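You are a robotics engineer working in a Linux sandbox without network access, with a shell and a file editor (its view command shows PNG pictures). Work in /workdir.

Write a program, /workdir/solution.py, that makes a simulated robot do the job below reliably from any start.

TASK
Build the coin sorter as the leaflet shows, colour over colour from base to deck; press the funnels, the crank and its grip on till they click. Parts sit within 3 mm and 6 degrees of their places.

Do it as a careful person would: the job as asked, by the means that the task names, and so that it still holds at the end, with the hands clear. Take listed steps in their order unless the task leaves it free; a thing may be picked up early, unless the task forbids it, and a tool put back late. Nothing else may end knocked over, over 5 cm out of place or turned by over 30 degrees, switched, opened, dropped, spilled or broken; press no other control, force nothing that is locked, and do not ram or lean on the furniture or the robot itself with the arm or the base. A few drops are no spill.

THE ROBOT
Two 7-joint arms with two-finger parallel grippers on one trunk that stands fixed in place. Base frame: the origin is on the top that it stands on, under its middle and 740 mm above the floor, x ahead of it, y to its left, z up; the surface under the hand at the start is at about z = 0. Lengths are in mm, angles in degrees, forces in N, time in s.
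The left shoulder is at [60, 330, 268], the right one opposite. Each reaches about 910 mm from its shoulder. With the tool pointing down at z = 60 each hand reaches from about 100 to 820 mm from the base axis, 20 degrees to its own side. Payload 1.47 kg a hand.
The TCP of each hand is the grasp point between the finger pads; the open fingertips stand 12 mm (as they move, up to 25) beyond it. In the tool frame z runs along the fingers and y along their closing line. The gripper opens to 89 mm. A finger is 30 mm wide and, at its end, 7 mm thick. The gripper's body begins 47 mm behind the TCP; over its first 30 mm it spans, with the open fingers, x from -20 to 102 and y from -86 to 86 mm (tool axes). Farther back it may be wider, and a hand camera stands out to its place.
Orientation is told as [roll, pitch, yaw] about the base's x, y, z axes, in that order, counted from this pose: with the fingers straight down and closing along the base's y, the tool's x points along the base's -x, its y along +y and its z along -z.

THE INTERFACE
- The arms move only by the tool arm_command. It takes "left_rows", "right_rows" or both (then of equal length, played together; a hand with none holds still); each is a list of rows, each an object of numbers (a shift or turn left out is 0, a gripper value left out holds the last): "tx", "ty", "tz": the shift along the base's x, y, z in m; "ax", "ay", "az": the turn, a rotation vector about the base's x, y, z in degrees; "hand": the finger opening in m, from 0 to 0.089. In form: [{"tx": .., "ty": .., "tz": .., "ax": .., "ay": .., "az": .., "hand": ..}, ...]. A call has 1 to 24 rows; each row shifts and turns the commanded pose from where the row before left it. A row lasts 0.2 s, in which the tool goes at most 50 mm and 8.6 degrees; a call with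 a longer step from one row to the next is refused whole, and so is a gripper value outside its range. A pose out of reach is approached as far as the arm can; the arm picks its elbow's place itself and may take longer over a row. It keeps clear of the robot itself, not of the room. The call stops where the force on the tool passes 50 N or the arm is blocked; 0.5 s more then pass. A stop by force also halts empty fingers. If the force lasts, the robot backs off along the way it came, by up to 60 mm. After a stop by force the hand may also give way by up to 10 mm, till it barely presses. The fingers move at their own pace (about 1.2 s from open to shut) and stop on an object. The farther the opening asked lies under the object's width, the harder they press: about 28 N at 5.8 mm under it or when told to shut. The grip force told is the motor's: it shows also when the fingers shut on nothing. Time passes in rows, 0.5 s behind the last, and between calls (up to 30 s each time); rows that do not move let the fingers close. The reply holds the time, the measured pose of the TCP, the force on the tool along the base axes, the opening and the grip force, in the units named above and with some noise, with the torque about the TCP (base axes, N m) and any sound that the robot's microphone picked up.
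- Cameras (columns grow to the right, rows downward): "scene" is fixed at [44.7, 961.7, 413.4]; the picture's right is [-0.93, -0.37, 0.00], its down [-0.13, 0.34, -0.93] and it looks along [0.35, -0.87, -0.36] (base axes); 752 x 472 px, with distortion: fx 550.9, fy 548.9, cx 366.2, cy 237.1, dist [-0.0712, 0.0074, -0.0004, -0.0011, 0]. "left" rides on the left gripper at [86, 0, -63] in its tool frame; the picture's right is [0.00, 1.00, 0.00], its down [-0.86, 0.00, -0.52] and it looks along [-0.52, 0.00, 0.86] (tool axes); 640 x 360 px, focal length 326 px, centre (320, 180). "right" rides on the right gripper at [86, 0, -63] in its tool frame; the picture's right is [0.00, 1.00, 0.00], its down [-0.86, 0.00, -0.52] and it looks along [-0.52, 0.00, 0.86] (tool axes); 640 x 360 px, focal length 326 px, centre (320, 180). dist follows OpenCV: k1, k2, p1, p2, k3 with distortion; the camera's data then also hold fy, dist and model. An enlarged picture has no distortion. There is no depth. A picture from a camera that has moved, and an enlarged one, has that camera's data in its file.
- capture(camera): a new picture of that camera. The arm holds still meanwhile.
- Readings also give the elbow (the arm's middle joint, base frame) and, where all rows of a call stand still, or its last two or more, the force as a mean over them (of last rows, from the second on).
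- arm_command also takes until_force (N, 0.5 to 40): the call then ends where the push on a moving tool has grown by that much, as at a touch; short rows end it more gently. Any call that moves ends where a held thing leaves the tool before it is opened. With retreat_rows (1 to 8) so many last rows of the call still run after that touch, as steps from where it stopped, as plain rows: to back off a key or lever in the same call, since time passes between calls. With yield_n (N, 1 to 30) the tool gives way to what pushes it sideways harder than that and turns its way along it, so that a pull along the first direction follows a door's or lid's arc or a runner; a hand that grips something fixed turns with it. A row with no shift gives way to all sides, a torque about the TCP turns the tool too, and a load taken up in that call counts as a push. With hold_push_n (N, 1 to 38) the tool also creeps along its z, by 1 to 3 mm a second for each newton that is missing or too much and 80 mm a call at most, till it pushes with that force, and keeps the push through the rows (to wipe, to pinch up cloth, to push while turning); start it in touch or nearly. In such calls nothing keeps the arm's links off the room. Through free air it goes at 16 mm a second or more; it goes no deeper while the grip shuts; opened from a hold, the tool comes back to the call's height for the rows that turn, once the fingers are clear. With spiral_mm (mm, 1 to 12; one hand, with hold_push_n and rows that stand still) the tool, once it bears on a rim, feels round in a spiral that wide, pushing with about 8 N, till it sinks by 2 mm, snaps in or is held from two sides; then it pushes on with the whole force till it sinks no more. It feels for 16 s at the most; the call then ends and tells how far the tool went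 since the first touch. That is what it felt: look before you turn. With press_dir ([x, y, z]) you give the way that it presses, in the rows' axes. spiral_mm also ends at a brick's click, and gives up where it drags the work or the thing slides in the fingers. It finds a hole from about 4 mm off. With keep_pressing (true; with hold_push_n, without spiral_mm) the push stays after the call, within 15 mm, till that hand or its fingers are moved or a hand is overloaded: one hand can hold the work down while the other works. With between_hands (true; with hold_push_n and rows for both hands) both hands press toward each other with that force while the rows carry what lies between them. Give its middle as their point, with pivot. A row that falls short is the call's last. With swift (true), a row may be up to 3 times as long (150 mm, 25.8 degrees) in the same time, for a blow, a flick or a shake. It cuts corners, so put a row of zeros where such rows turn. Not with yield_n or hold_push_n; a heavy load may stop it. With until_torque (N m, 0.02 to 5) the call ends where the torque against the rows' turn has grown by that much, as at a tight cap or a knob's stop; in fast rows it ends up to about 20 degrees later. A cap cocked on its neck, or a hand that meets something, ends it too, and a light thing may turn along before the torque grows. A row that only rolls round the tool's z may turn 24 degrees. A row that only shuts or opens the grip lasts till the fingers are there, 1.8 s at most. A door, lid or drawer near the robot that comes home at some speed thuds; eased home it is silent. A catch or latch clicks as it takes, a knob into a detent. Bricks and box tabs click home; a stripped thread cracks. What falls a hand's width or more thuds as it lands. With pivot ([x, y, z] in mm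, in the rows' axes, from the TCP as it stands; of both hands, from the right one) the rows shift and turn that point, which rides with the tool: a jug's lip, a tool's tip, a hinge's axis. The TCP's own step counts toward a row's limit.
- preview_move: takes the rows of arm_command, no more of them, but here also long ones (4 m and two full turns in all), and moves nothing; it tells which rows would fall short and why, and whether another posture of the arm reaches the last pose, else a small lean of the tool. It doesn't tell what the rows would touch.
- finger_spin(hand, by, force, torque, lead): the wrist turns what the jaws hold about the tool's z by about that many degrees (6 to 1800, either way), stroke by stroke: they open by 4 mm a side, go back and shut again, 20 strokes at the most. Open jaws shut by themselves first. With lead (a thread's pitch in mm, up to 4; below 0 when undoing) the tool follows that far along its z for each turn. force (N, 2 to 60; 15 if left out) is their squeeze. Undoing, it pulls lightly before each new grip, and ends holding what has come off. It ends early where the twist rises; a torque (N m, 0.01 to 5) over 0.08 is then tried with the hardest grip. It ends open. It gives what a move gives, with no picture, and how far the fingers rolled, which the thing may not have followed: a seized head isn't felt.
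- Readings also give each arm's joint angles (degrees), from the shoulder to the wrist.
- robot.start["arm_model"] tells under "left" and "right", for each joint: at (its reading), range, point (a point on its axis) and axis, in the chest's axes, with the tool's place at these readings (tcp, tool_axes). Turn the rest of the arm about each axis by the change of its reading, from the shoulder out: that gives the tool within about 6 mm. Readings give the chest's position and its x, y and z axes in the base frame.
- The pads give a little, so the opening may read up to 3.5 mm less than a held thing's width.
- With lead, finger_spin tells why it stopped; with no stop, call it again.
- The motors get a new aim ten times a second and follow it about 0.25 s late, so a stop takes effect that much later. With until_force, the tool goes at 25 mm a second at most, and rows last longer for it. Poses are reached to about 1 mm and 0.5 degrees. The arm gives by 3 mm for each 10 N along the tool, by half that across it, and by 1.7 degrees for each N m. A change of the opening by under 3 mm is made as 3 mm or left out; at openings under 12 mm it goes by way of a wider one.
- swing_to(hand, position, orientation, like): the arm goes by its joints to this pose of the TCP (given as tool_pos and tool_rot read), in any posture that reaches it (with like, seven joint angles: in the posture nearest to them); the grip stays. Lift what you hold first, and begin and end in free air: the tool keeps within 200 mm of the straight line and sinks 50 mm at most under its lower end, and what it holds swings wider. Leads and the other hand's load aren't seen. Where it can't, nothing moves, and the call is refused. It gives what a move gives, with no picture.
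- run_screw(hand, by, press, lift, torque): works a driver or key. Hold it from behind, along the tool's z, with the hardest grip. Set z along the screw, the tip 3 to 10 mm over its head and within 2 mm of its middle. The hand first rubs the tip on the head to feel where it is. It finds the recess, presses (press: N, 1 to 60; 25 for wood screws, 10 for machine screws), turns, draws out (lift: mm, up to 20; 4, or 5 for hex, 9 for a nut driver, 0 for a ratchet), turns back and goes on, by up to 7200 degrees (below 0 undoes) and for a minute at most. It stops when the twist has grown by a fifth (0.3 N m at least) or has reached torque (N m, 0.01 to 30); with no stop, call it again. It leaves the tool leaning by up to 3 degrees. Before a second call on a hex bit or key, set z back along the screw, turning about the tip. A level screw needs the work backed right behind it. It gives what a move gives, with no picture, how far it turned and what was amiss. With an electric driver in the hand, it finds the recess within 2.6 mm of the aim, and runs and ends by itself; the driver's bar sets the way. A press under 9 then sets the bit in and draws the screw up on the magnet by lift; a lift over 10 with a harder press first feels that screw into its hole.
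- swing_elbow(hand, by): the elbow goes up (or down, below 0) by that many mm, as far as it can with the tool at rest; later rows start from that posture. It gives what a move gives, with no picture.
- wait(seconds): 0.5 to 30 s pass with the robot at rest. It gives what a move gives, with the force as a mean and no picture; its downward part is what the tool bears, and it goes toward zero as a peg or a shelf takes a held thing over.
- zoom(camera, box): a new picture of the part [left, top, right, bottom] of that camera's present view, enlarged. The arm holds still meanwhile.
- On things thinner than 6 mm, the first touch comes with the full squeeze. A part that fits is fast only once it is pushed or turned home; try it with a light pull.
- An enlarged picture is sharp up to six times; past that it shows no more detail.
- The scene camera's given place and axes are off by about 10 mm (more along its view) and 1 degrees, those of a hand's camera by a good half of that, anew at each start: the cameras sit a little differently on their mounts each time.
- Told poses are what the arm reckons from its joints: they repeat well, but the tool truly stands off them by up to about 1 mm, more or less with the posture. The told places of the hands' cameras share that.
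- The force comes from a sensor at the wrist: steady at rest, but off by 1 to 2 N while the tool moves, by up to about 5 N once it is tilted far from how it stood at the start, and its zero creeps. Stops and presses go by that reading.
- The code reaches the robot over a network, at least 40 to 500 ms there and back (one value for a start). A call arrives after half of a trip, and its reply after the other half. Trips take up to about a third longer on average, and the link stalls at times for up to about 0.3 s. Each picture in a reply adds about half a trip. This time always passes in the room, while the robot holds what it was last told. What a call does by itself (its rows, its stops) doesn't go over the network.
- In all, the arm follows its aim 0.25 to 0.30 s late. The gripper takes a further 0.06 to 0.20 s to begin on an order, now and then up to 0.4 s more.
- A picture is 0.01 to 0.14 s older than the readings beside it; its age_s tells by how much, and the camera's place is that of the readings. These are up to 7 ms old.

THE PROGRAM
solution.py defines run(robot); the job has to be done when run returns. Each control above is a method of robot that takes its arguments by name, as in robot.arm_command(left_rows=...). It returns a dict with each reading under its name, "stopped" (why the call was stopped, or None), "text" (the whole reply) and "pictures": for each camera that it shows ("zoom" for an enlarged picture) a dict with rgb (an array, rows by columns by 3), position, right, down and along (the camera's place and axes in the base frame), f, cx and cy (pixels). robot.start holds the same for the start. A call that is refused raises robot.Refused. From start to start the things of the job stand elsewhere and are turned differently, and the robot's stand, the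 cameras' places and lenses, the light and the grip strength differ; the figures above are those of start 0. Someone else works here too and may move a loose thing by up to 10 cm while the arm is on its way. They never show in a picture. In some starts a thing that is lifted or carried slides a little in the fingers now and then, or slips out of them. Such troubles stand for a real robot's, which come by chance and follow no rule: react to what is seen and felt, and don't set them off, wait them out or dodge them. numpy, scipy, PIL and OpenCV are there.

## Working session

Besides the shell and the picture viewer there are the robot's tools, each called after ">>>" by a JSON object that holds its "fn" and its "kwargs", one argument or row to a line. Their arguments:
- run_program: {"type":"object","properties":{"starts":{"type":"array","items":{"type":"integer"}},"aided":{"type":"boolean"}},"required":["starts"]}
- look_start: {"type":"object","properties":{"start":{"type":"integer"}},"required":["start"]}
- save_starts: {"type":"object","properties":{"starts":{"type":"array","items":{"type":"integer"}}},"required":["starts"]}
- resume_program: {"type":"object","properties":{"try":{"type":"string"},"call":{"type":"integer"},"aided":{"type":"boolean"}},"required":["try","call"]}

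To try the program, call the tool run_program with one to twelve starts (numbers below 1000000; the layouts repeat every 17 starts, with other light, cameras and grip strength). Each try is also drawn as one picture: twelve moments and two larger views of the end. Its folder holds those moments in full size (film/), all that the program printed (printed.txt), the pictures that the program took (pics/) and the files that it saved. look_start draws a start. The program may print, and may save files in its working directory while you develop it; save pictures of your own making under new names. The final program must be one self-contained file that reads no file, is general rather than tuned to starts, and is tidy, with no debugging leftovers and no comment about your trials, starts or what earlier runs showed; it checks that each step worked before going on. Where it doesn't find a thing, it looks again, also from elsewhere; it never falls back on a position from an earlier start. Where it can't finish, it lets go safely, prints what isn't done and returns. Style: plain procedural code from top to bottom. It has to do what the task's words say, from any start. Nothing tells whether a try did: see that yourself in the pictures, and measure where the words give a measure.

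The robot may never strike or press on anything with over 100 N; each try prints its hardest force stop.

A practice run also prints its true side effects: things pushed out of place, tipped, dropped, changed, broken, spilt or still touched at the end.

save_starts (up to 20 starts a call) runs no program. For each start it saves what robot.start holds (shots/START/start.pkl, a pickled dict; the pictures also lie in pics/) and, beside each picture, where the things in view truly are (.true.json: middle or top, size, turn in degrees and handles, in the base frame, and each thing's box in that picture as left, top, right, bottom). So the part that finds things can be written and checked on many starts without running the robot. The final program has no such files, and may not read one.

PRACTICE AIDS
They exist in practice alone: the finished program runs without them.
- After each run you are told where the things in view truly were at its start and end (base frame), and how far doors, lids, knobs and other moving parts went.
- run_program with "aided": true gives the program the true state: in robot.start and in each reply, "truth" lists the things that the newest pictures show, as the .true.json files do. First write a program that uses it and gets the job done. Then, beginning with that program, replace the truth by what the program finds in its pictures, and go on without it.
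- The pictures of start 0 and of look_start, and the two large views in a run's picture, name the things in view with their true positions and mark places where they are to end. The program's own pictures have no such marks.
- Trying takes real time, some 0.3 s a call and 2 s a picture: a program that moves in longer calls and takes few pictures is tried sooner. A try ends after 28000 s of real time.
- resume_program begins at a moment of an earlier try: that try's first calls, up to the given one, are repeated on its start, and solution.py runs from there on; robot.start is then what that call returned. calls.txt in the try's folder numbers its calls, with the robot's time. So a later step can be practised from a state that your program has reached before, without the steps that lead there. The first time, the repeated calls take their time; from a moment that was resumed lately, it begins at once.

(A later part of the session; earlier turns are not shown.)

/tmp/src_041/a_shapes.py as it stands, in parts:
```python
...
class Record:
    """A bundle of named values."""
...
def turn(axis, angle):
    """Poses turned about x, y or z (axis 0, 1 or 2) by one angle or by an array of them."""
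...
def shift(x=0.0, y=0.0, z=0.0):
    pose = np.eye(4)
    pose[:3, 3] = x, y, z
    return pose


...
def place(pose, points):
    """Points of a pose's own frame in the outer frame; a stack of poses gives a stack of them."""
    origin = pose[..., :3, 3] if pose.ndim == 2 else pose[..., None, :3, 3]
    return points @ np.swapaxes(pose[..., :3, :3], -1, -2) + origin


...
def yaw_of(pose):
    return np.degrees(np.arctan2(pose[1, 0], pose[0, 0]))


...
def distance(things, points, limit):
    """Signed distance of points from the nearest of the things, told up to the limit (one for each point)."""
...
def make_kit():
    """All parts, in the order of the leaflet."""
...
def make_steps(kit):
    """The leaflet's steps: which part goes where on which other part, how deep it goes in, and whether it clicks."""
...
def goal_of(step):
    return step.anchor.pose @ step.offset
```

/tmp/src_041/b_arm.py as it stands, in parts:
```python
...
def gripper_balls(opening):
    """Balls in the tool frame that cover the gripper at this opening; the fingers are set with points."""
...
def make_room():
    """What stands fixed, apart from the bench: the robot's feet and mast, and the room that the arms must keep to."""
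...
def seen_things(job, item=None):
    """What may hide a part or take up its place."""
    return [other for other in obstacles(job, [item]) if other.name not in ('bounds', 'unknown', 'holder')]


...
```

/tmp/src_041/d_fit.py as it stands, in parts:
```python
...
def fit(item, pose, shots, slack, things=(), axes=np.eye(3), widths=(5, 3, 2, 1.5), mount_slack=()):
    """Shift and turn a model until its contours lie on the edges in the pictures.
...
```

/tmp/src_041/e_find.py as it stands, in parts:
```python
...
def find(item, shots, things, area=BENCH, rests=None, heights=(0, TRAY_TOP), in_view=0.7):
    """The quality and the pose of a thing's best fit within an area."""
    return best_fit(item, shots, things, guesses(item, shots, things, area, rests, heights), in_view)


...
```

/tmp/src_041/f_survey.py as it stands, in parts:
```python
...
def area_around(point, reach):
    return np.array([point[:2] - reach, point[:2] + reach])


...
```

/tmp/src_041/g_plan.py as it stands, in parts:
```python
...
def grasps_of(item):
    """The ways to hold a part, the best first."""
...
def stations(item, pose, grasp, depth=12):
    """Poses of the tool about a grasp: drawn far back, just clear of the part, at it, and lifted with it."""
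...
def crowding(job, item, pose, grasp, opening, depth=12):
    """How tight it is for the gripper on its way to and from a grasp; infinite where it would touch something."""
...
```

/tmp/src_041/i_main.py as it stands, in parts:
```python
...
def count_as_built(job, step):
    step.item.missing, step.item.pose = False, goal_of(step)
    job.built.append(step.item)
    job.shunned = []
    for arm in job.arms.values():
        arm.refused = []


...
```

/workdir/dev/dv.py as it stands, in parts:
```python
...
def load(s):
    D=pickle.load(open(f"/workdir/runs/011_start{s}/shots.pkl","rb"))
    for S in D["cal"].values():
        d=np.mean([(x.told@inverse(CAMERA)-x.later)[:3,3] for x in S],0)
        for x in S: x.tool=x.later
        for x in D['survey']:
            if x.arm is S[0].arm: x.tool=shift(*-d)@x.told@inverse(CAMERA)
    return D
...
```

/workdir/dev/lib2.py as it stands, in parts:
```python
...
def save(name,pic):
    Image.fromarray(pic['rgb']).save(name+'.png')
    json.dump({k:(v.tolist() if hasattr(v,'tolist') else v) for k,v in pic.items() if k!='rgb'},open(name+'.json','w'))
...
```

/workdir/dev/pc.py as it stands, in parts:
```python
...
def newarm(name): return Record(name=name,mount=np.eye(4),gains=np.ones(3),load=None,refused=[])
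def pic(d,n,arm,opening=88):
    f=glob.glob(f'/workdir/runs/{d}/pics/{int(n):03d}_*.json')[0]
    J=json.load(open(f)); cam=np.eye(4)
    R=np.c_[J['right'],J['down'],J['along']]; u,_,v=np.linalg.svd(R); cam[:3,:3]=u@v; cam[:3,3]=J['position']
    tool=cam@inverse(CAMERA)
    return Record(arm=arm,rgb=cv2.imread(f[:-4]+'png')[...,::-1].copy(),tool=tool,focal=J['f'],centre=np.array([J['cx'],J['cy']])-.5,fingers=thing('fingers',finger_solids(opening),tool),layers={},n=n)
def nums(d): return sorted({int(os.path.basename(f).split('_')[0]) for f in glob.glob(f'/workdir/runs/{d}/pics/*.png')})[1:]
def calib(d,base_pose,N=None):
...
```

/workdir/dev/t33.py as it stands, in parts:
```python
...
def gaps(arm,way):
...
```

View /tmp/v.png

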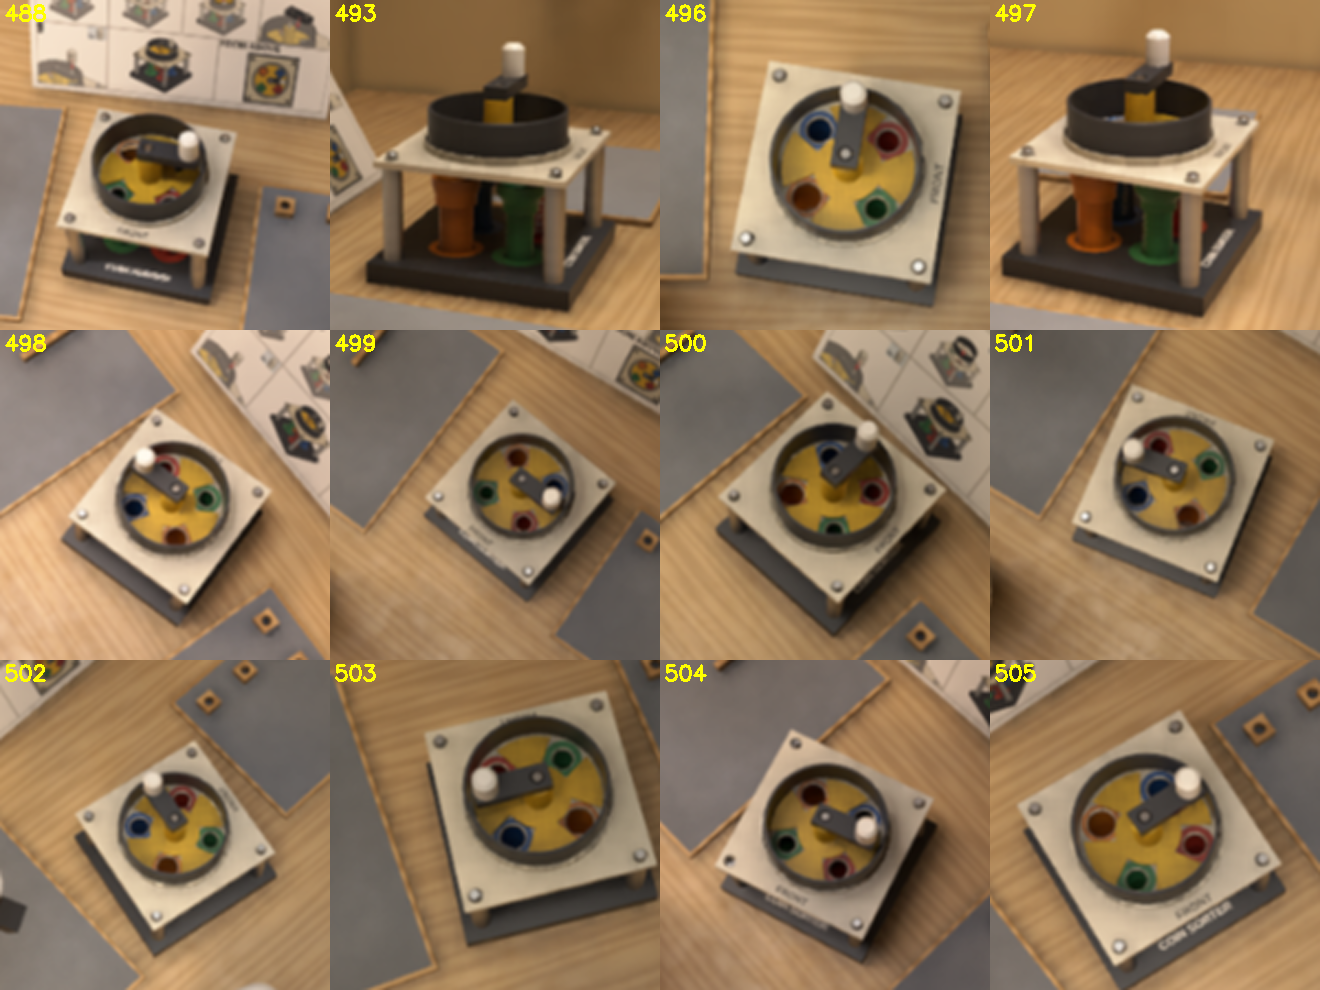

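```bash
cd /workdir/dev; sed -n '1,3p' ../runs/041_start504/calls.txt | cut -c1-300; awk '$0 ~ /./' ../runs/041_start504/calls.txt | cut -c1-110 | sed -n '790,1000p' | awk '{printf "%s | ", $0; if (NR%3==0) print ""}' | cut -c1-330; cat mont.py | head -30; ls ../runs/041_start504/film
```

```text
1 1.4 s swing_to
2 2.6 s swing_to
3 3.7 s swing_to
790 1270.4 s arm_command | 791 1271.4 s wait | 792 1273.1 s arm_command | 
793 1274.7 s arm_command | 794 1277.1 s swing_to | 795 1278.8 s swing_to | 
796 1280.5 s arm_command | 797 1281.5 s wait | 798 1281.6 s capture | 
799 1283.3 s arm_command | 800 1284.4 s wait | 801 1287.4 s arm_command | 
802 1288.5 s wait | 803 1289.3 s arm_command | 804 1290.4 s wait | 
805 1291.2 s arm_command | 806 1292.4 s arm_command | 807 1293.9 s arm_command | 
808 1295.1 s arm_command | 809 1296.2 s wait | 810 1296.2 s capture | 
811 1303.7 s swing_to | 812 1305.3 s swing_to | 813 1306.7 s arm_command | 
814 1307.8 s wait | 815 1307.9 s zoom | 816 1311.5 s arm_command | 
817 1312.5 s wait | 818 1312.6 s capture | 819 1313.5 s arm_command | 
820 1316.2 s arm_command | 821 1317.6 s arm_command | 822 1318.7 s wait | 
823 1320.3 s arm_command | 824 1322.2 s arm_command | 825 1324.6 s swing_to | 
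826 1326.1 s swing_to | 827 1327.1 s swing_to | 828 1328.0 s arm_command | 
829 1329.0 s wait | 830 1329.1 s capture | 831 1330.6 s arm_command | 
832 1331.6 s wait | 833 1333.8 s arm_command | 834 1334.9 s wait | 
835 1335.7 s arm_command | 836 1336.8 s wait | 837 1337.6 s arm_command | 
838 1338.7 s wait | 839 1339.5 s arm_command | 840 1340.6 s wait | 
841 1341.4 s arm_command | 842 1342.5 s wait | 843 1343.3 s arm_command | 
844 1344.4 s wait | 845 1345.2 s arm_command | 846 1346.3 s wait | 
847 1347.1 s arm_command | 848 1348.7 s arm_command | 849 1349.7 s wait | 
850 1349.8 s capture | 851 1351.0 s arm_command | 852 1352.3 s wait | 
853 1354.5 s arm_command | 854 1355.6 s wait | 855 1356.6 s arm_command | 
856 1358.4 s arm_command | 857 1359.5 s arm_command | 858 1360.5 s wait | 
859 1360.6 s capture | 860 1362.3 s swing_to | 861 1363.6 s swing_to | 
862 1364.8 s swing_to | 863 1366.2 s arm_command | 864 1367.3 s wait | 
865 1367.4 s zoom | 866 1370.8 s arm_command | 867 1371.8 s wait | 
868 1371.9 s capture | 869 1372.9 s arm_command | 870 1375.3 s arm_command | 
871 1376.7 s arm_command | 872 1377.8 s wait | 873 1379.2 s arm_command | 
874 1381.1 s arm_command | 875 1382.2 s swing_to | 876 1383.7 s swing_to | 
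877 1384.8 s wait | 878 1385.8 s wait | 879 1387.7 s swing_to | 
880 1388.8 s swing_to | 881 1390.0 s swing_to | 882 1392.0 s arm_command | 
883 1393.1 s wait | 884 1393.2 s capture | 885 1394.8 s swing_to | 
886 1396.5 s swing_to | 887 1398.2 s swing_to | 888 1399.9 s swing_to | 
889 1400.9 s wait | 890 1401.0 s capture | 891 1404.5 s swing_to | 
892 1405.5 s wait | 893 1405.6 s capture | 894 1408.0 s swing_to | 
895 1409.6 s swing_to | 896 1410.7 s wait | 897 1410.7 s capture | 
898 1413.2 s swing_to | 899 1414.2 s swing_to | 900 1415.9 s arm_command | 
901 1416.9 s wait | 902 1417.0 s capture | 903 1420.1 s arm_command | 
904 1421.2 s wait | 905 1421.3 s capture | 906 1422.3 s arm_command | 
907 1424.7 s arm_command | 908 1426.1 s arm_command | 909 1427.2 s wait | 
910 1428.6 s arm_command | 911 1430.5 s arm_command | 912 1431.6 s swing_to | 
913 1432.8 s swing_to | 914 1434.0 s swing_to | 915 1435.2 s swing_to | 
916 1436.0 s arm_command | 917 1437.1 s wait | 918 1437.2 s capture | 
919 1438.4 s arm_command | 920 1439.5 s wait | 921 1443.1 s arm_command | 
922 1444.2 s wait | 923 1445.4 s arm_command | 924 1447.2 s arm_command | 
925 1448.5 s arm_command | 926 1449.5 s wait | 927 1449.6 s capture | 
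928 1451.7 s swing_to | 929 1453.5 s swing_to | 930 1455.3 s swing_to | 
931 1456.5 s arm_command | 932 1457.6 s wait | 933 1457.7 s zoom | 
934 1462.1 s arm_command | 935 1463.2 s wait | 936 1463.2 s zoom | 
937 1464.2 s arm_command | 938 1466.5 s arm_command | 939 1467.7 s arm_command | 
940 1468.8 s wait | 941 1470.4 s arm_command | 942 1472.2 s arm_command | 
943 1473.3 s swing_to | 944 1475.2 s swing_to | 945 1477.2 s swing_to | 
946 1479.2 s swing_to | 947 1481.1 s swing_to | 948 1483.1 s swing_to | 
949 1483.9 s arm_command | 950 1485.0 s wait | 951 1485.1 s capture | 
952 1486.2 s arm_command | 953 1488.6 s swing_to | 954 1490.2 s swing_to | 
955 1491.2 s wait | 956 1491.3 s capture | 957 1493.7 s swing_to | 
958 1495.5 s swing_to | 959 1497.4 s swing_to | 960 1499.2 s swing_to | 
961 1500.3 s wait | 962 1500.4 s capture | 963 1502.7 s swing_to | 
964 1503.8 s wait | 965 1503.8 s capture | 966 1506.3 s swing_to | 
967 1508.0 s swing_to | 968 1509.8 s swing_to | 969 1510.8 s wait | 
970 1510.9 s capture | 971 1512.6 s wait | 972 1514.6 s swing_to | 
973 1516.6 s swing_to | 974 1518.5 s swing_to | 975 1519.6 s wait | 
976 1519.7 s capture | 977 1524.4 s arm_command | 978 1528.0 s arm_command | 
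979 1529.0 s arm_command | 980 1530.6 s arm_command | 981 1532.3 s arm_command | 
982 1533.3 s wait | 983 1533.4 s zoom | 984 1535.5 s swing_to | 
985 1537.2 s swing_to | 986 1538.9 s swing_to | 987 1540.6 s swing_to | 
988 1541.6 s arm_command | 989 1542.7 s wait | 990 1542.8 s zoom | 
991 1547.3 s arm_command | 992 1548.4 s wait | 993 1548.4 s zoom | 
994 1549.4 s arm_command | 995 1551.6 s arm_command | 996 1552.8 s arm_command | 
997 1553.9 s wait | 998 1555.5 s arm_command | 999 1557.4 s arm_command | 
1000 1558.4 s swing_to | 
import sys, numpy as np
from PIL import Image
def mont(files,out,cols=2,flip=False,scale=1):
    ims=[np.array(Image.open(f).convert('RGB')) if isinstance(f,str) else f for f in files]
    if flip: ims=[i[::-1,::-1] for i in ims]
    H=max(i.shape[0] for i in ims); W=max(i.shape[1] for i in ims)
    rows=(len(ims)+cols-1)//cols
    o=np.zeros((rows*H,cols*W,3),np.uint8)
    for k,i in enumerate(ims): o[k//cols*H:k//cols*H+i.shape[0],k%cols*W:k%cols*W+i.shape[1]]=i
    im=Image.fromarray(o)
    if scale!=1: im=im.resize((int(im.width*scale),int(im.height*scale)),Image.LANCZOS)
    im.save(out)
if __name__=='__main__':
    a=sys.argv[1:]; flip='-f' in a; a=[x for x in a if x!='-f']
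    mont(a[2:],a[0],int(a[1]),flip)
00_0s.png
01_49s.png
02_83s.png
03_137s.png
04_248s.png
05_407s.png
06_596s.png
07_852s.png
08_1049s.png
09_1290s.png
10_1506s.png
11_1787s.png
```

```bash
cd /workdir/dev; cat > mp.py <<'E'
import sys,glob,os,cv2,numpy as np
d=sys.argv[1]; lo,hi=int(sys.argv[2]),int(sys.argv[3]); cols=int(sys.argv[4]) if len(sys.argv)>4 else 4
fs=sorted([f for f in glob.glob(f'/workdir/runs/{d}/pics/*.png') if lo<=int(os.path.basename(f).split('_')[0])<=hi],key=lambda f:int(os.path.basename(f).split('_')[0]))
W=1600//cols; H=W*9//16; o=np.zeros((H*((len(fs)+cols-1)//cols),W*cols,3),np.uint8)
for k,f in enumerate(fs):
    im=cv2.imread(f); s=min(W/im.shape[1],H/im.shape[0]); im=cv2.resize(im,None,fx=s,fy=s,interpolation=cv2.INTER_AREA)[:H,:W]
    cv2.putText(im,os.path.basename(f)[:-4],(3,14),0,.5,(0,255,255),1); o[k//cols*H:k//cols*H+im.shape[0],k%cols*W:k%cols*W+im.shape[1]]=im
cv2.imwrite('/tmp/w.png',o); print(len(fs))
E
python mp.py 041_start504 770 1045 5
```

```text
39
```

View /tmp/w.png

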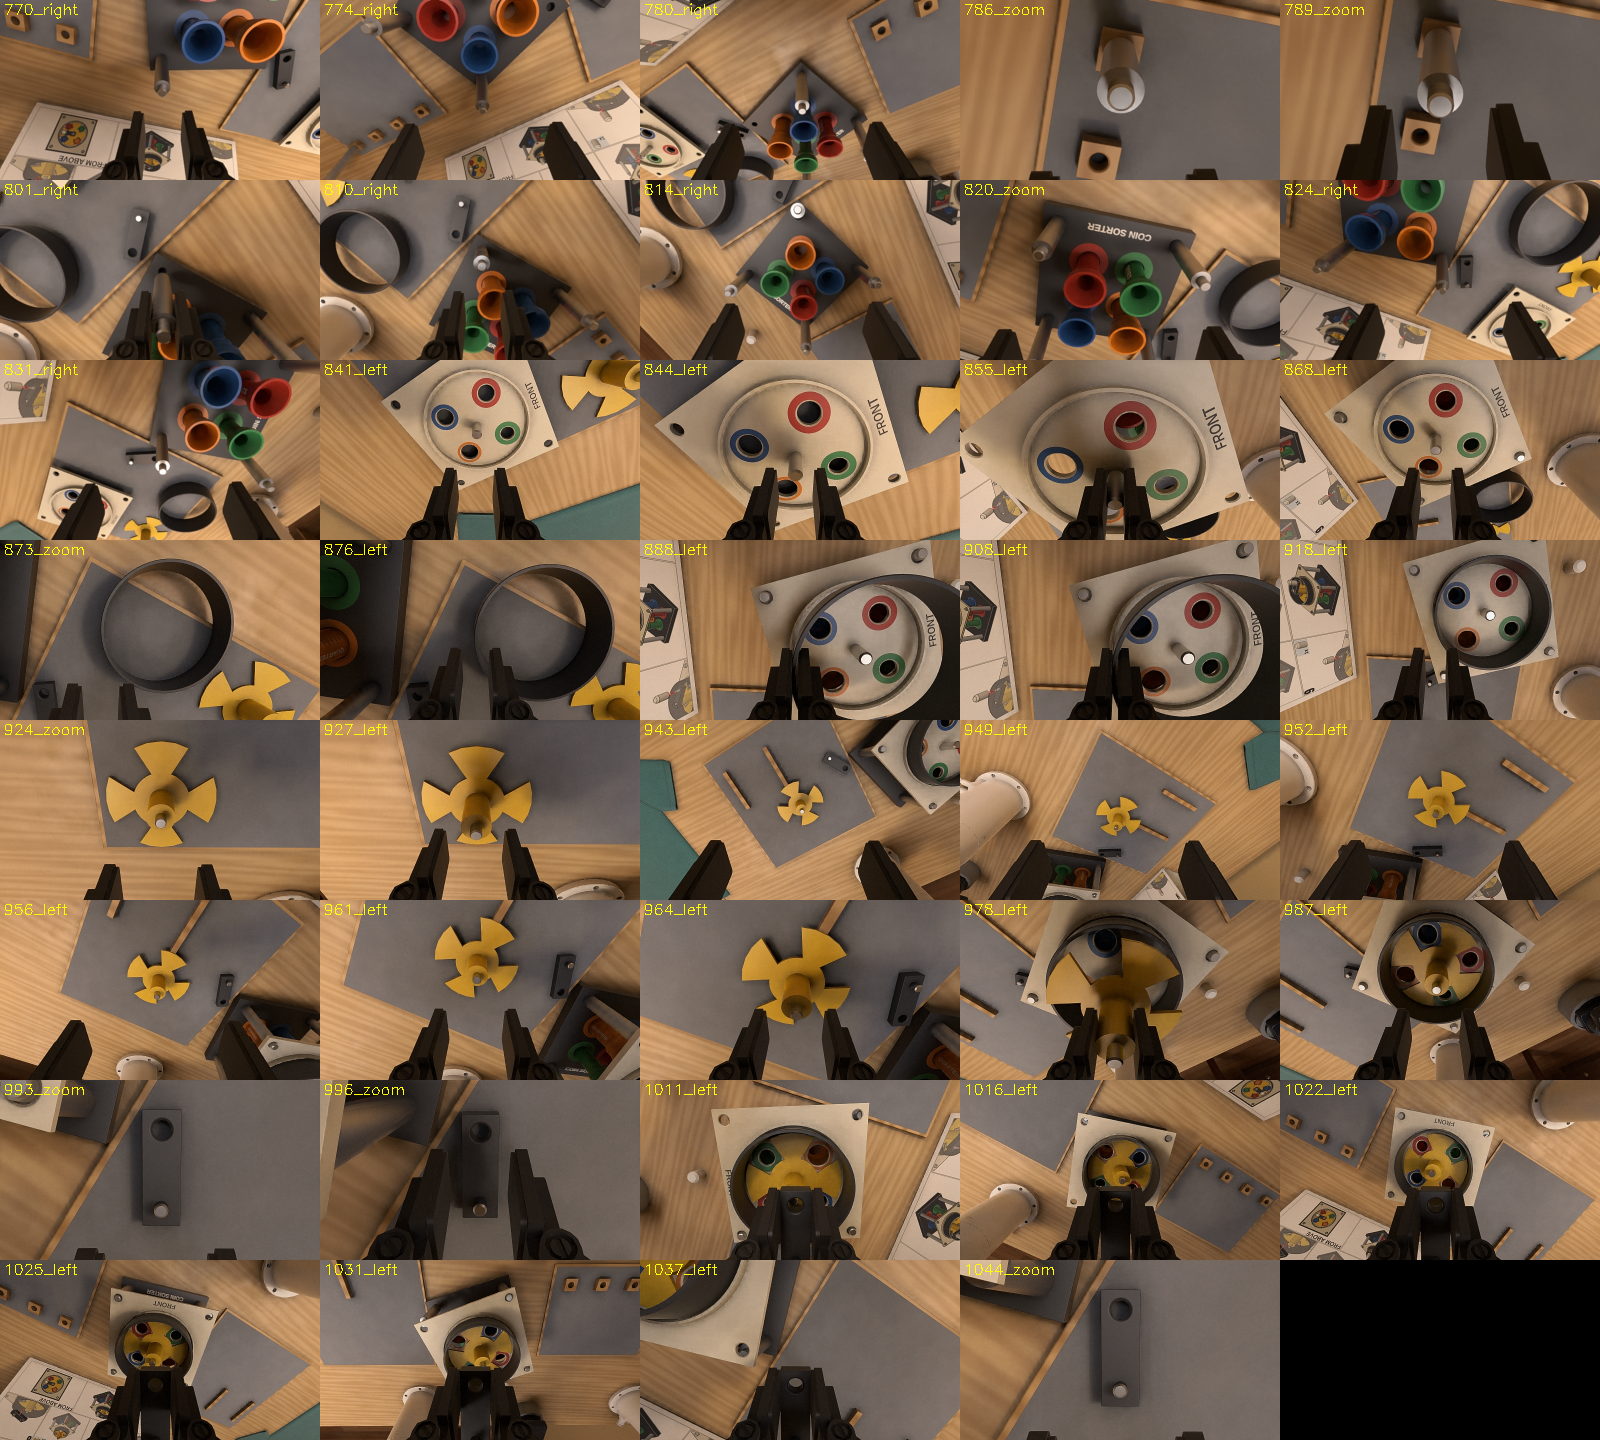

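```bash
cd /workdir/dev; cat > t75.py <<'E'
from pc import *
d='041_start504'; N=nums(d); print(N[:24])
job=calib(d,shift(372,144,0)@turn(2,-82)); R=job.arms['right']; L=job.arms['left']
pickle.dump({n:(a.mount,a.gains) for n,a in job.arms.items()},open('cal504.pkl','wb'))
base=job.kit[0]; deck=job.kit[-5]; crank=job.kit[-2]
B0=shift(372,144,0)@turn(2,-82); B1=shift(312,155,0)@turn(2,-73)
st=[s for s in job.steps if s.item is deck][0]
for n,arm in ((780,R),(814,R),(831,R),(918,L),(987,L),(1011,L),(1016,L),(1022,L),(1025,L),(1031,L)):
    s=pic(d,n,arm); out=[]
    for B in (B0,B1):
        base.pose=B; it=base if n<840 else deck; g=B if n<840 else goal_of(st)
        for dz in ((0,) if n<840 else (0,6)):
            p,sh=fit(it,shift(z=dz)@g,[s],[3,3,2,.5,.5,3],[],widths=(12,8,5,3,2,1.5)); out.append((p[:3,3].round(1).tolist(),round(yaw_of(p),1),round(sh,2)))
    print(n,out)
for n in (987,993,996,1011,1037,1044):
    s=pic(d,n,L); print(n,s.tool[:3,3].round(),s.tool[:3,0].round(2),s.tool[:3,2].round(2))
E
OMP_NUM_THREADS=1 python t75.py; python mp.py 041_start504 987 1016 2; sed -n '935,953p' ../runs/041_start504/calls.txt | tr '\n' '|'
```

```text
[17, 20, 26, 31, 42, 46, 51, 56, 61, 66, 74, 82, 88, 100, 110, 118, 124, 129, 133, 141, 145, 150, 154, 160]
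041_start504 left mount [ 1.49  3.27 -0.99] [-0.16  0.51 -0.12] base [370.73 145.47  -0.  ] -82.0
041_start504 right mount [-0.94  0.48 -7.2 ] [-0.02 -0.54  0.92] base [370.93 143.26   0.  ] -82.1
780 [([370.5, 147.2, 3.0], np.float64(-80.7), np.float64(0.08)), ([310.8, 154.4, 0.4], np.float64(-72.7), np.float64(0.54))]
814 [([369.8, 144.0, -0.7], np.float64(-83.0), np.float64(0.12)), ([311.2, 154.1, 0.2], np.float64(-72.6), np.float64(0.59))]
831 [([371.7, 142.2, 2.8], np.float64(-83.8), np.float64(0.1)), ([310.8, 153.8, 0.1], np.float64(-72.4), np.float64(0.5))]
918 [([372.0, 144.2, 105.5], np.float64(-81.6), np.float64(0.11)), ([372.0, 141.6, 110.9], np.float64(-84.2), np.float64(0.09)), ([311.4, 155.9, 107.8], np.float64(-72.6), np.float64(0.59)), ([311.5, 155.8, 108.1], np.float64(-72.6), np.float64(0.59))]
987 [([369.7, 147.4, 104.7], np.float64(-80.6), np.float64(0.14)), ([369.7, 146.0, 110.6], np.float64(-79.4), np.float64(0.13)), ([311.6, 156.2, 107.3], np.float64(-72.6), np.float64(0.48)), ([311.1, 155.9, 108.5], np.float64(-73.0), np.float64(0.43))]
1011 [([372.5, 143.0, 106.7], np.float64(-81.1), np.float64(0.1)), ([373.6, 144.5, 113.8], np.float64(-81.6), np.float64(0.11)), ([311.3, 154.3, 105.6], np.float64(-72.4), np.float64(0.27)), ([312.6, 156.0, 110.7], np.float64(-70.5), np.float64(0.25))]
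1016 [([374.3, 141.3, 108.9], np.float64(-82.3), np.float64(0.18)), ([374.2, 141.4, 111.6], np.float64(-82.2), np.float64(0.18)), ([308.5, 154.1, 111.5], np.float64(-70.8), np.float64(0.43)), ([308.4, 154.1, 112.6], np.float64(-70.7), np.float64(0.44))]
1022 [([371.7, 146.7, 106.2], np.float64(-81.9), np.float64(0.16)), ([371.0, 145.8, 112.3], np.float64(-82.1), np.float64(0.15)), ([308.7, 156.1, 107.2], np.float64(-71.7), np.float64(0.34)), ([308.1, 153.9, 114.1], np.float64(-70.7), np.float64(0.45))]
1025 [([372.0, 148.2, 104.2], np.float64(-83.0), np.float64(0.14)), ([371.1, 146.5, 114.1], np.float64(-81.3), np.float64(0.14)), ([308.2, 154.3, 109.6], np.float64(-72.1), np.float64(0.38)), ([307.4, 153.6, 113.5], np.float64(-71.3), np.float64(0.43))]
1031 [([370.3, 143.5, 108.9], np.float64(-79.5), np.float64(0.12)), ([369.2, 142.7, 113.8], np.float64(-80.0), np.float64(0.15)), ([309.0, 152.6, 108.1], np.float64(-70.6), np.float64(0.39)), ([309.4, 153.5, 113.9], np.float64(-70.2), np.float64(0.42))]
987 [312. 157. 240.] [ 0.74 -0.67  0.  ] [-0.   -0.01 -1.  ]
993 [392. 321. 160.] [-0.79 -0.5   0.34] [-0.29 -0.19 -0.94]
996 [366. 305.  72.] [-0.79 -0.5   0.34] [-0.29 -0.19 -0.94]
1011 [314. 150. 221.] [-0.27  0.9   0.34] [-0.1   0.33 -0.94]
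1037 [355. 299. 166.] [-0.79 -0.5   0.36] [-0.3  -0.19 -0.93]
1044 [394. 324. 159.] [-0.79 -0.5   0.36] [-0.3  -0.19 -0.93]
5
935 1463.2 s wait|936 1463.2 s zoom|937 1464.2 s arm_command|938 1466.5 s arm_command|939 1467.7 s arm_command|940 1468.8 s wait|941 1470.4 s arm_command|942 1472.2 s arm_command|943 1473.3 s swing_to|944 1475.2 s swing_to|945 1477.2 s swing_to|946 1479.2 s swing_to|947 1481.1 s swing_to|948 1483.1 s swing_to|949 1483.9 s arm_command|950 1485.0 s wait|951 1485.1 s capture|952 1486.2 s arm_command|953 1488.6 s swing_to|
```

View /tmp/w.png

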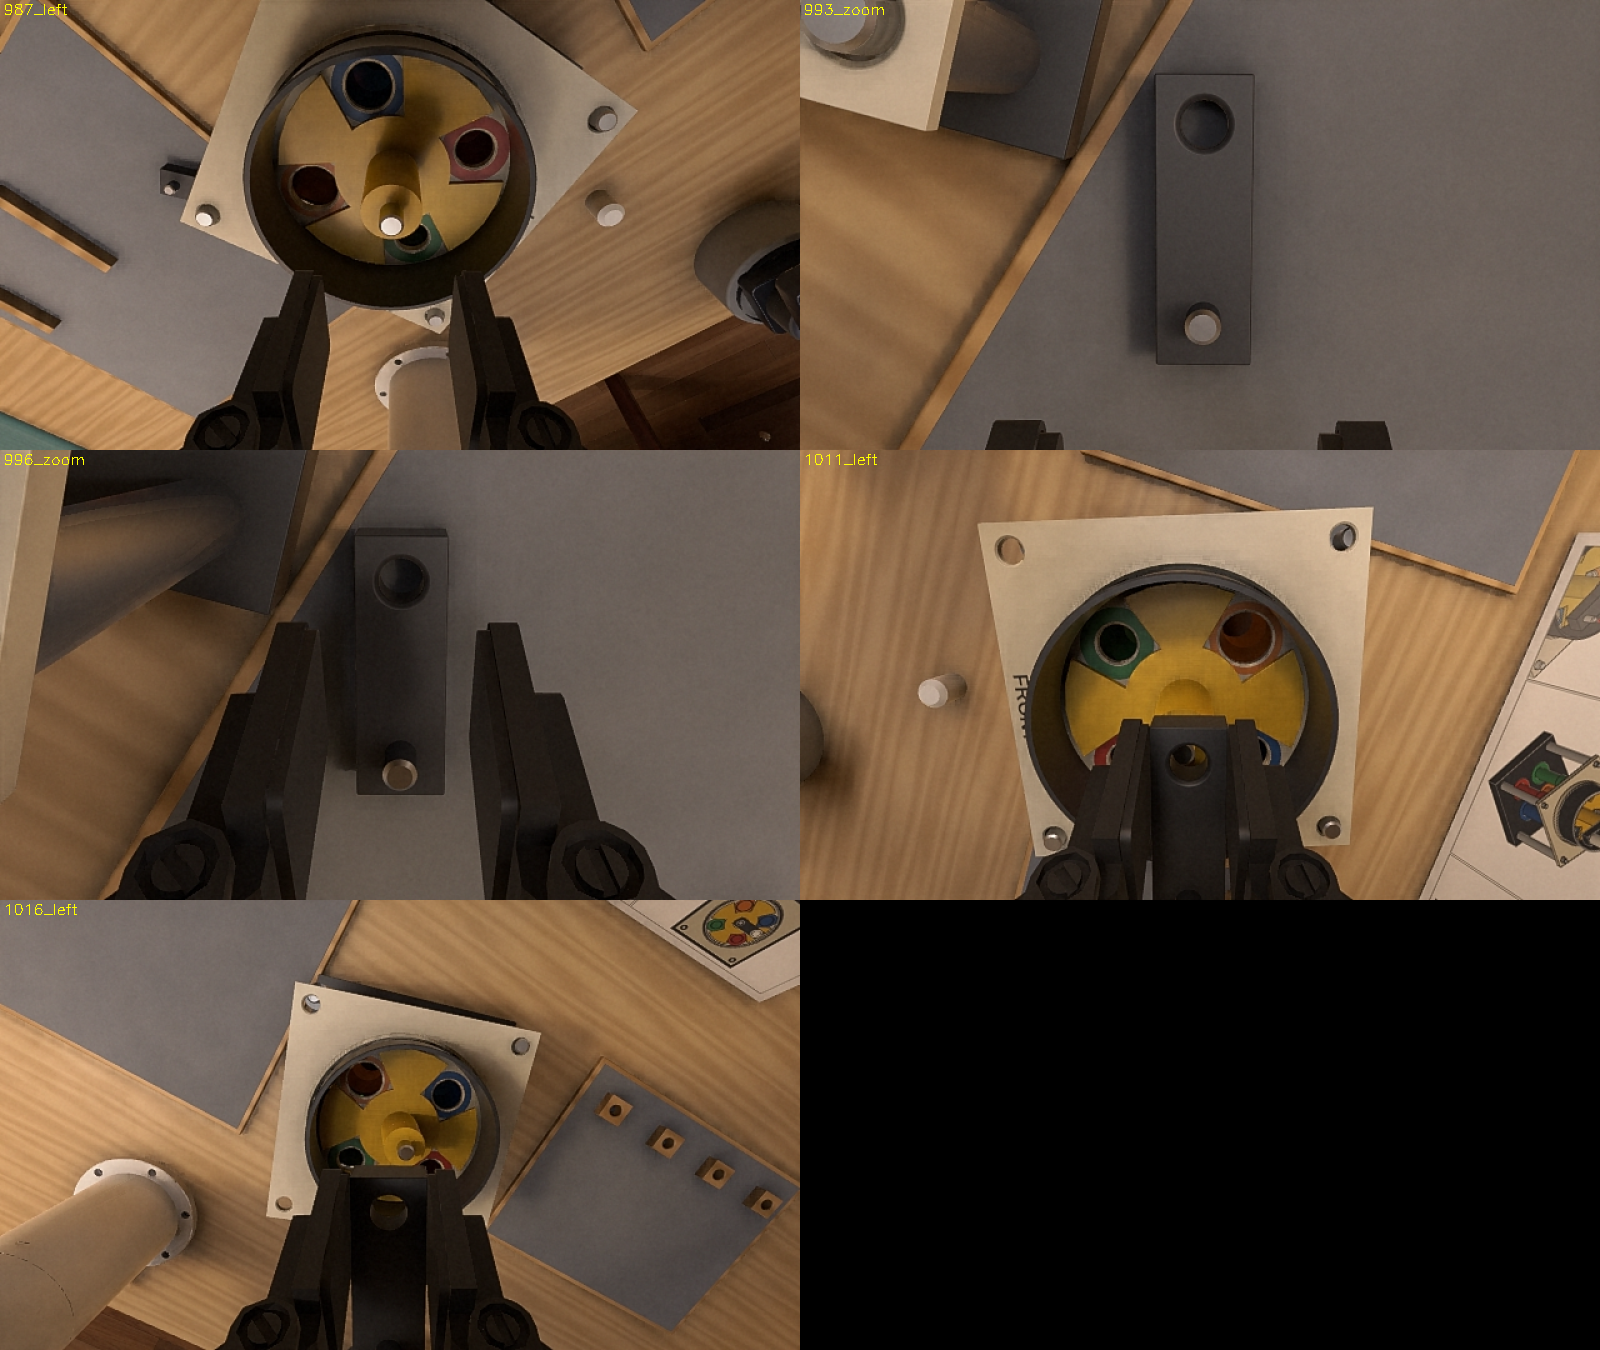

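```bash
cd /workdir/dev; sed -n '/^def gripper_balls/,/^def [a-f,h-z]/p' src/*.py | head -60; sed -n '/^def obstacles/,/^def /p' src/*.py | head -30;  sed -n '/^def distance/,/^def /p' src/*.py; cat > t76.py <<'E'
from pc import *
d='041_start504'; L=newarm('left'); L.mount,L.gains=pickle.load(open('cal504.pkl','rb'))['left']
kit=make_kit(); base=kit[0]; base.pose=shift(311.3,155,0)@turn(2,-72.6); base.missing=False
job=Record(room=make_room(),kit=kit,built=kit[:1],steps=make_steps(kit),arms={'left':L},shunned=[],overview=[])
for s in job.steps[:-2]: count_as_built(job,s)
crank=kit[-2]; deck=kit[-5]
for n1,n2 in ((993,996),(1044,1047)):
    S=[pic(d,n,L,36) for n in (n1,n2)]
    q,p=find(crank,S,[],area_around(np.array([360,300,0.]),50)); print('crank',q,p[:3,3],yaw_of(p))
    near=S[1].tool
    g=min(grasps_of(crank)[:6],key=lambda g:np.abs((p@g.pose-near)[:3,:3]).max())
    far,nr,tool,lifted=stations(crank,p,g.pose); print('near',nr[:3,3],near[:3,3],'tool',tool[:3,3],'crowding',crowding(job,crank,p,g.pose,36))
    balls=gripper_balls(36)
    for name,a,b in (('down',nr,tool),('up',tool,lifted)):
        for t in np.linspace(0,1,9):
            c=place(a+(b-a)*t,balls[:,:3]); gaps=distance([deck],c,balls[:,3]+60)-balls[:,3]; k=gaps.argmin()
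            print(name,t,round(gaps[k],1),balls[k],c[k].round())
E
OMP_NUM_THREADS=1 python t76.py
```

```text
def gripper_balls(opening):
    """Balls in the tool frame that cover the gripper at this opening; the fingers are set with points."""
    tip, balls = fingertip(opening), []
    for side in (-1, 1):
        for out, back in ((0, 0), (7, 0), (0, 9), (14, 10), (0, 20), (14, 20), (0, 33), (14, 33)):
            balls += [(x, side * (opening / 2 + out), tip - back, 0) for x in np.linspace(-15, 15, 7)]
        balls += [(0, side * (opening / 2 + out), tip - back, 12) for out, back in ((8, 44), (22, 58), (35, 72))]
    return np.vstack([PALM_BALLS, balls])


def make_room():
def obstacles(job, without=()):
    """Everything whose place is known, except what the hands carry."""
    skip = [*without, *(arm.load for arm in job.arms.values())]
    return [item for item in job.room + job.kit if not item.missing and item not in skip]


def seen_things(job, item=None):
def distance(things, points, limit):
    """Signed distance of points from the nearest of the things, told up to the limit (one for each point)."""
    flat = points.reshape(-1, 3)
    best = np.broadcast_to(limit, points.shape[:-1]).astype(float).ravel()
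    if not len(flat):
        return best.reshape(points.shape[:-1])
    low, high = flat.min(0) - best.max(), flat.max(0) + best.max()
    for item in things:
        centre = place(item.pose, item.middle)
        half = np.abs(item.pose[:3, :3]) @ (item.high - item.middle)
        if (centre + half < low).any() or (centre - half > high).any():
            continue
        own = (flat - item.pose[:3, 3]) @ item.pose[:3, :3]
        for solid in item.solids:
            gap = np.maximum(solid.low - own, own - solid.high)
            near = np.flatnonzero(np.maximum(np.maximum(gap[:, 0], gap[:, 1]), gap[:, 2]) < best)
            if not len(near):
                continue
            if solid.axis is None:
                side, cap = outline_distance(solid.outline, own[near, :2], False), gap[near, 2]
                found = np.hypot(np.maximum(side, 0), np.maximum(cap, 0)) + np.minimum(np.maximum(side, cap), 0)
            else:
                found = outline_distance(solid.outline, np.c_[norm(own[near, :2] - solid.axis), own[near, 2]], True)
            best[near] = np.minimum(best[near], found)
    return best.reshape(points.shape[:-1])


def surface(solids, spacing):
crank 0.7141856750961734 [348.2  293.41   8.11] 32.05652689959647
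near [365.83 304.45  74.05] [365.77 304.99  72.48] tool [355.08 297.72  39.2 ] crowding 24.86670351293912
down 0.0 21.5 [  0.   -40.   -33.74  12.  ] [397. 277. 106.]
down 0.125 20.4 [  0.   -40.   -33.74  12.  ] [395. 276. 101.]
down 0.25 19.9 [  0.   -40.   -33.74  12.  ] [394. 275.  97.]
down 0.375 19.2 [  0. -28. -70.  25.] [397. 291. 127.]
down 0.5 16.5 [  0. -28. -70.  25.] [396. 290. 122.]
down 0.625 14.2 [  0. -28. -70.  25.] [394. 289. 118.]
down 0.75 12.3 [  0. -28. -70.  25.] [393. 288. 114.]
down 0.875 10.8 [  0. -28. -70.  25.] [392. 288. 109.]
down 1.0 9.3 [  0. -28. -70.  25.] [390. 287. 105.]
up 0.0 9.3 [  0. -28. -70.  25.] [390. 287. 105.]
up 0.125 10.1 [  0. -28. -70.  25.] [390. 287. 121.]
up 0.25 9.3 [  0.   -40.   -33.74  12.  ] [386. 270. 103.]
up 0.375 7.4 [  0.   -26.   -19.74  12.  ] [375. 279. 105.]
up 0.5 4.5 [ 15.   -32.     4.26   0.  ] [359. 262. 104.]
up 0.625 2.3 [ 15.   -32.    14.26   0.  ] [356. 261. 110.]
up 0.75 9.0 [ 15.   -25.    24.26   0.  ] [349. 265. 117.]
up 0.875 18.3 [ -5.   -25.    24.26   0.  ] [365. 275. 126.]
up 1.0 31.2 [-10.   -25.    24.26   0.  ] [369. 277. 140.]Traceback (most recent call last):
  File "/workdir/dev/t76.py", line 8, in <module>
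    S=[pic(d,n,L,36) for n in (n1,n2)]
       ~~~^^^^^^^^^^
  File "/workdir/dev/pc.py", line 5, in pic
    f=glob.glob(f'/workdir/runs/{d}/pics/{int(n):03d}_*.json')[0]
      ~~~~~~~~~~~~~~~~~~~~~~~~~~~~~~~~~~~~~~~~~~~~~~~~~~~~~~~~^^^
IndexError: list index out of range
```

```bash
cd /workdir/dev; python - <<'E'
from PIL import Image
ims=[Image.open('/workdir/runs/041_start504/film/%s.png'%n) for n in ('03_137s','04_248s','05_407s','06_596s')]
print(ims[0].size)
W,H=ims[0].size; o=Image.new('RGB',(1400,1400*H//W))
for k,i in enumerate(ims): o.paste(i.resize((700,700*H//W)),(k%2*700,k//2*(700*H//W)))
o.save('/tmp/x.png')
E
```

```text
(640, 400)
```

```bash
cd /workdir/dev; sed -n '/^def make_steps/,/^def same/p' src/*.py | head -50; sed -n '/^def set_aside/,/^def shove/p' src/h_handle.py; sed -n '/^def seen_things/,/^def /p' src/*.py; sed -n '/^def fit(/,/"""$/p' src/d_fit.py; grep -n "crowding(" src/*.py; cat > t77.py <<'E'
from pc import *
import sys
B={488:(356,126,-93),493:(345,90,-90),496:(222,86,-11),497:(286,139,-98),498:(381,35,106),499:(344,133,-95),500:(423,30,4),501:(299,146,99),502:(282,140,-9),503:(285,136,83),504:(372,144,-82),505:(356,126,-93)}
import io,contextlib
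for st in map(int,sys.argv[1:]):
    x,y,a=B[st]; d=f'041_start{st}'
    try:
        with contextlib.redirect_stdout(io.StringIO()): job=calib(d,shift(x,y,0)@turn(2,a))
    except Exception as e: print(st,'calib',repr(e)); continue
    if st==504: job.kit[0].pose=shift(311.3,155,0)@turn(2,-72.6)
    for s in job.steps: count_as_built(job,s)
    deck=job.kit[-5]; shots=[]
    for n in nums(d)[-2:]:
        f=glob.glob(f'/workdir/runs/{d}/pics/{n:03d}_*.json')[0]; J=json.load(open(f)); name=os.path.basename(f)[:-5].split('_')[1]
        if name=='zoom': name=J.get('camera','?')
        cands=[job.arms[name]] if name in job.arms else list(job.arms.values())
        shots.append(max((pic(d,n,arm) for arm in cands),key=lambda s:fit(deck,deck.pose,[s],[1,1,.4,.03,.03,1],seen_things(job,deck))[1]))
    out=[]
    for rise in (0,5):
        p,sh=fit(deck,shift(z=rise)@deck.pose,shots,[3,3,3,2,2,3],seen_things(job,deck),widths=(8,5,3,2,1.5))
        out.append(((p-deck.pose)[:3,3].round(1).tolist(),round(float(np.degrees(np.arccos(p[2,2]))),1),round(float(sh),2)))
    print(st,[s.arm.name for s in shots],out,flush=True)
E
(OMP_NUM_THREADS=1 python t77.py 504 488 493 496 497 498 > /tmp/a.txt &  OMP_NUM_THREADS=1 python t77.py 499 500 501 502 503 505 > /tmp/b.txt; wait); cat /tmp/a.txt /tmp/b.txt
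```

```text
def make_steps(kit):
    """The leaflet's steps: which part goes where on which other part, how deep it goes in, and whether it clicks."""
    named = {item.name: item for item in kit}
    base, deck, star, crank = (named[name] for name in ('base', 'deck', 'star wheel', 'crank'))
    pillars = [item for item in kit if item.kind == 'pillar']
    stages = [
        [(named[colour + ' tube'], base, shift(x, y, 9), 12, False) for colour, (x, y) in SOCKETS.items()],
        [(named[colour + ' funnel'], base, shift(x, y, 65), 8, True) for colour, (x, y) in SOCKETS.items()],
        [(pillar, base, shift(x, y, 9), 12, False) for pillar, (x, y) in zip(pillars, CORNERS)],
        [(deck, base, shift(z=107), 12, False)],
        [(named['hopper ring'], deck, shift(z=6), 6, False)],
        [(star, deck, shift(z=6.5), 28, False)],
        [(crank, star, shift(z=44), 11, True)],
        [(named['grip'], crank, shift(CRANK_ARM, 0, 12), 10, True)],
    ]
    return [Record(stage=number, item=item, anchor=anchor, offset=offset, depth=depth, clicks=clicks, clicked=False,
                   tries=0) for number, stage in enumerate(stages) for item, anchor, offset, depth, clicks in stage]


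def goal_of(step):
    return step.anchor.pose @ step.offset
# ---------------------------------------------------------------- the arms

HANDS = ('right', 'left')
UPPER_ARM, FOREARM, WRIST = np.array([(52.5, 0, 293), (-77.5, 0, 342.5), (-76, 0, 247)])
# Balls (link, x, y, z, radius) that cover the right arm; the left one is its mirror image.
LINK_BALLS = np.array([
    (0, 0, 0, -70, 50), (0, 0, 0, 0, 54), (1, 0, 45, 0, 52), (1, 0, 82, 0, 50), (1, 0, 78, 60, 48),
    (1, 0, 40, 115, 50), (1, 0, 0, 165, 48), (2, -52, 0, -80, 48), (2, -25, 0, -35, 50), (2, 0, 5, 0, 50),
    (3, 0, -35, 0, 50), (3, 0, -76, 0, 48), (3, -45, -62, 35, 48), (3, -72, -25, 85, 48), (3, -77, 0, 135, 46),
    (3, -77, 0, 185, 44), (4, 0, -10, -115, 42), (4, 0, -52, -70, 32), (4, 0, -72, -30, 30), (4, 0, -62, 0, 38),
    (5, 0, -10, 0, 44), (5, 0, 28, 0, 44), (5, -76, 0, -10, 46), (5, -76, 0, 35, 44), (5, -76, 0, 75, 42)], float)
# Balls (x, y, z, radius) in the tool frame: the gripper's body, the box on its back and the camera.
PALM_BALLS = np.array([
    (0, -28, -70, 25), (0, 0, -70, 25), (0, 28, -70, 25), (0, -20, -105, 35), (0, 20, -105, 35),
    (0, -16, -138, 38), (0, 16, -138, 38), (0, -48, -165, 14), (0, 48, -165, 14), (-38, 0, -96, 25),
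    (-38, 0, -118, 25), (58, 0, -108, 14), (89, 0, -84, 23)], float)
# How far each joint may turn in one swing that is asked of the robot.
LONGEST_LEG = np.array([25, 20, 25, 20, 30, 25, 60])
OPEN = 88.0
ROOMY = 30.0


def fingertip(opening):
    """How far the fingertips stand beyond the TCP; they swing on links."""
    return np.sqrt(55 ** 2 - (opening / 2 - 9) ** 2) - 30


def finger_solids(opening):
    tip, y = fingertip(opening), opening / 2
def set_aside(job, step):
    """Move a part to where it can be taken in another way; tell whether a way was found."""
    plan, goals = plan_aside(job, step) or (None, None)
    if plan is not None:
        take(job, step.item, plan)
        if not lay_down(job, plan.arm, goals):
            raise Setback(f'the {step.item.name} cannot be set aside')
    return plan is not None


def shove(job, item):
def seen_things(job, item=None):
    """What may hide a part or take up its place."""
    return [other for other in obstacles(job, [item]) if other.name not in ('bounds', 'unknown', 'holder')]


def room_for(things, centres, radii, limit=ROOMY):
def fit(item, pose, shots, slack, things=(), axes=np.eye(3), widths=(5, 3, 2, 1.5), mount_slack=()):
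    """Shift and turn a model until its contours lie on the edges in the pictures.

    slack tells how far it may be off, in mm along the axes and in degrees about them. With mount_slack,
    the mount of the pictures' camera is put right as well. Gives the pose and the share of the contours found.
    """
src/g_plan.py:84:def crowding(job, item, pose, grasp, opening, depth=12):
src/g_plan.py:114:            cost = 25 * rank + crowding(job, item, pose, grasp, opening, depth or 12)
src/g_plan.py:216:    return any(np.isfinite(crowding(job, item, turned, grasp.pose, grasp.width + PICK_PLAY))
src/g_plan.py:264:                tightest = max(tightest, crowding(job, item, shift(*stroke) @ item.pose, grasp, 0))
504 ['left', 'left'] [([-1.5, -4.1, 5.2], 3.1, 0.67), ([-1.4, -3.9, 7.1], 4.3, 0.74)]
488 ['left', 'left'] [([2.5, -2.2, 0.2], 0.6, 0.72), ([2.5, -2.2, 0.3], 0.6, 0.72)]
493 ['left', 'left'] [([-1.3, 0.5, 0.9], 0.3, 0.69), ([-1.2, 0.6, 0.9], 0.2, 0.69)]
496 ['left', 'left'] [([-0.9, 1.7, 0.8], 0.8, 0.72), ([-0.9, 1.7, 0.8], 0.8, 0.72)]
497 ['left', 'left'] [([0.5, -2.2, 0.8], 0.3, 0.75), ([0.5, -2.2, 0.8], 0.3, 0.75)]
498 ['left', 'left'] [([1.9, 1.3, 0.7], 0.5, 0.74), ([1.9, 1.3, 0.7], 0.5, 0.73)]
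499 ['right', 'right'] [([0.4, 0.3, 0.1], 0.5, 0.74), ([0.4, 0.3, 0.1], 0.5, 0.74)]
500 ['left', 'left'] [([1.3, 0.4, 0.3], 0.4, 0.69), ([1.3, 0.4, 0.3], 0.4, 0.68)]
501 ['left', 'left'] [([-0.3, -1.0, 0.5], 0.4, 0.76), ([-0.2, -1.0, 0.5], 0.4, 0.76)]
502 ['left', 'left'] [([-2.0, 0.2, 0.8], 0.5, 0.73), ([-2.0, 0.2, 0.9], 0.5, 0.73)]
503 ['left', 'left'] [([1.1, -3.0, 0.7], 0.5, 0.76), ([1.1, -3.0, 0.7], 0.5, 0.75)]
505 ['left', 'left'] [([-0.2, 1.0, 0.3], 0.4, 0.77), ([-0.2, 1.0, 0.4], 0.4, 0.77)]
```

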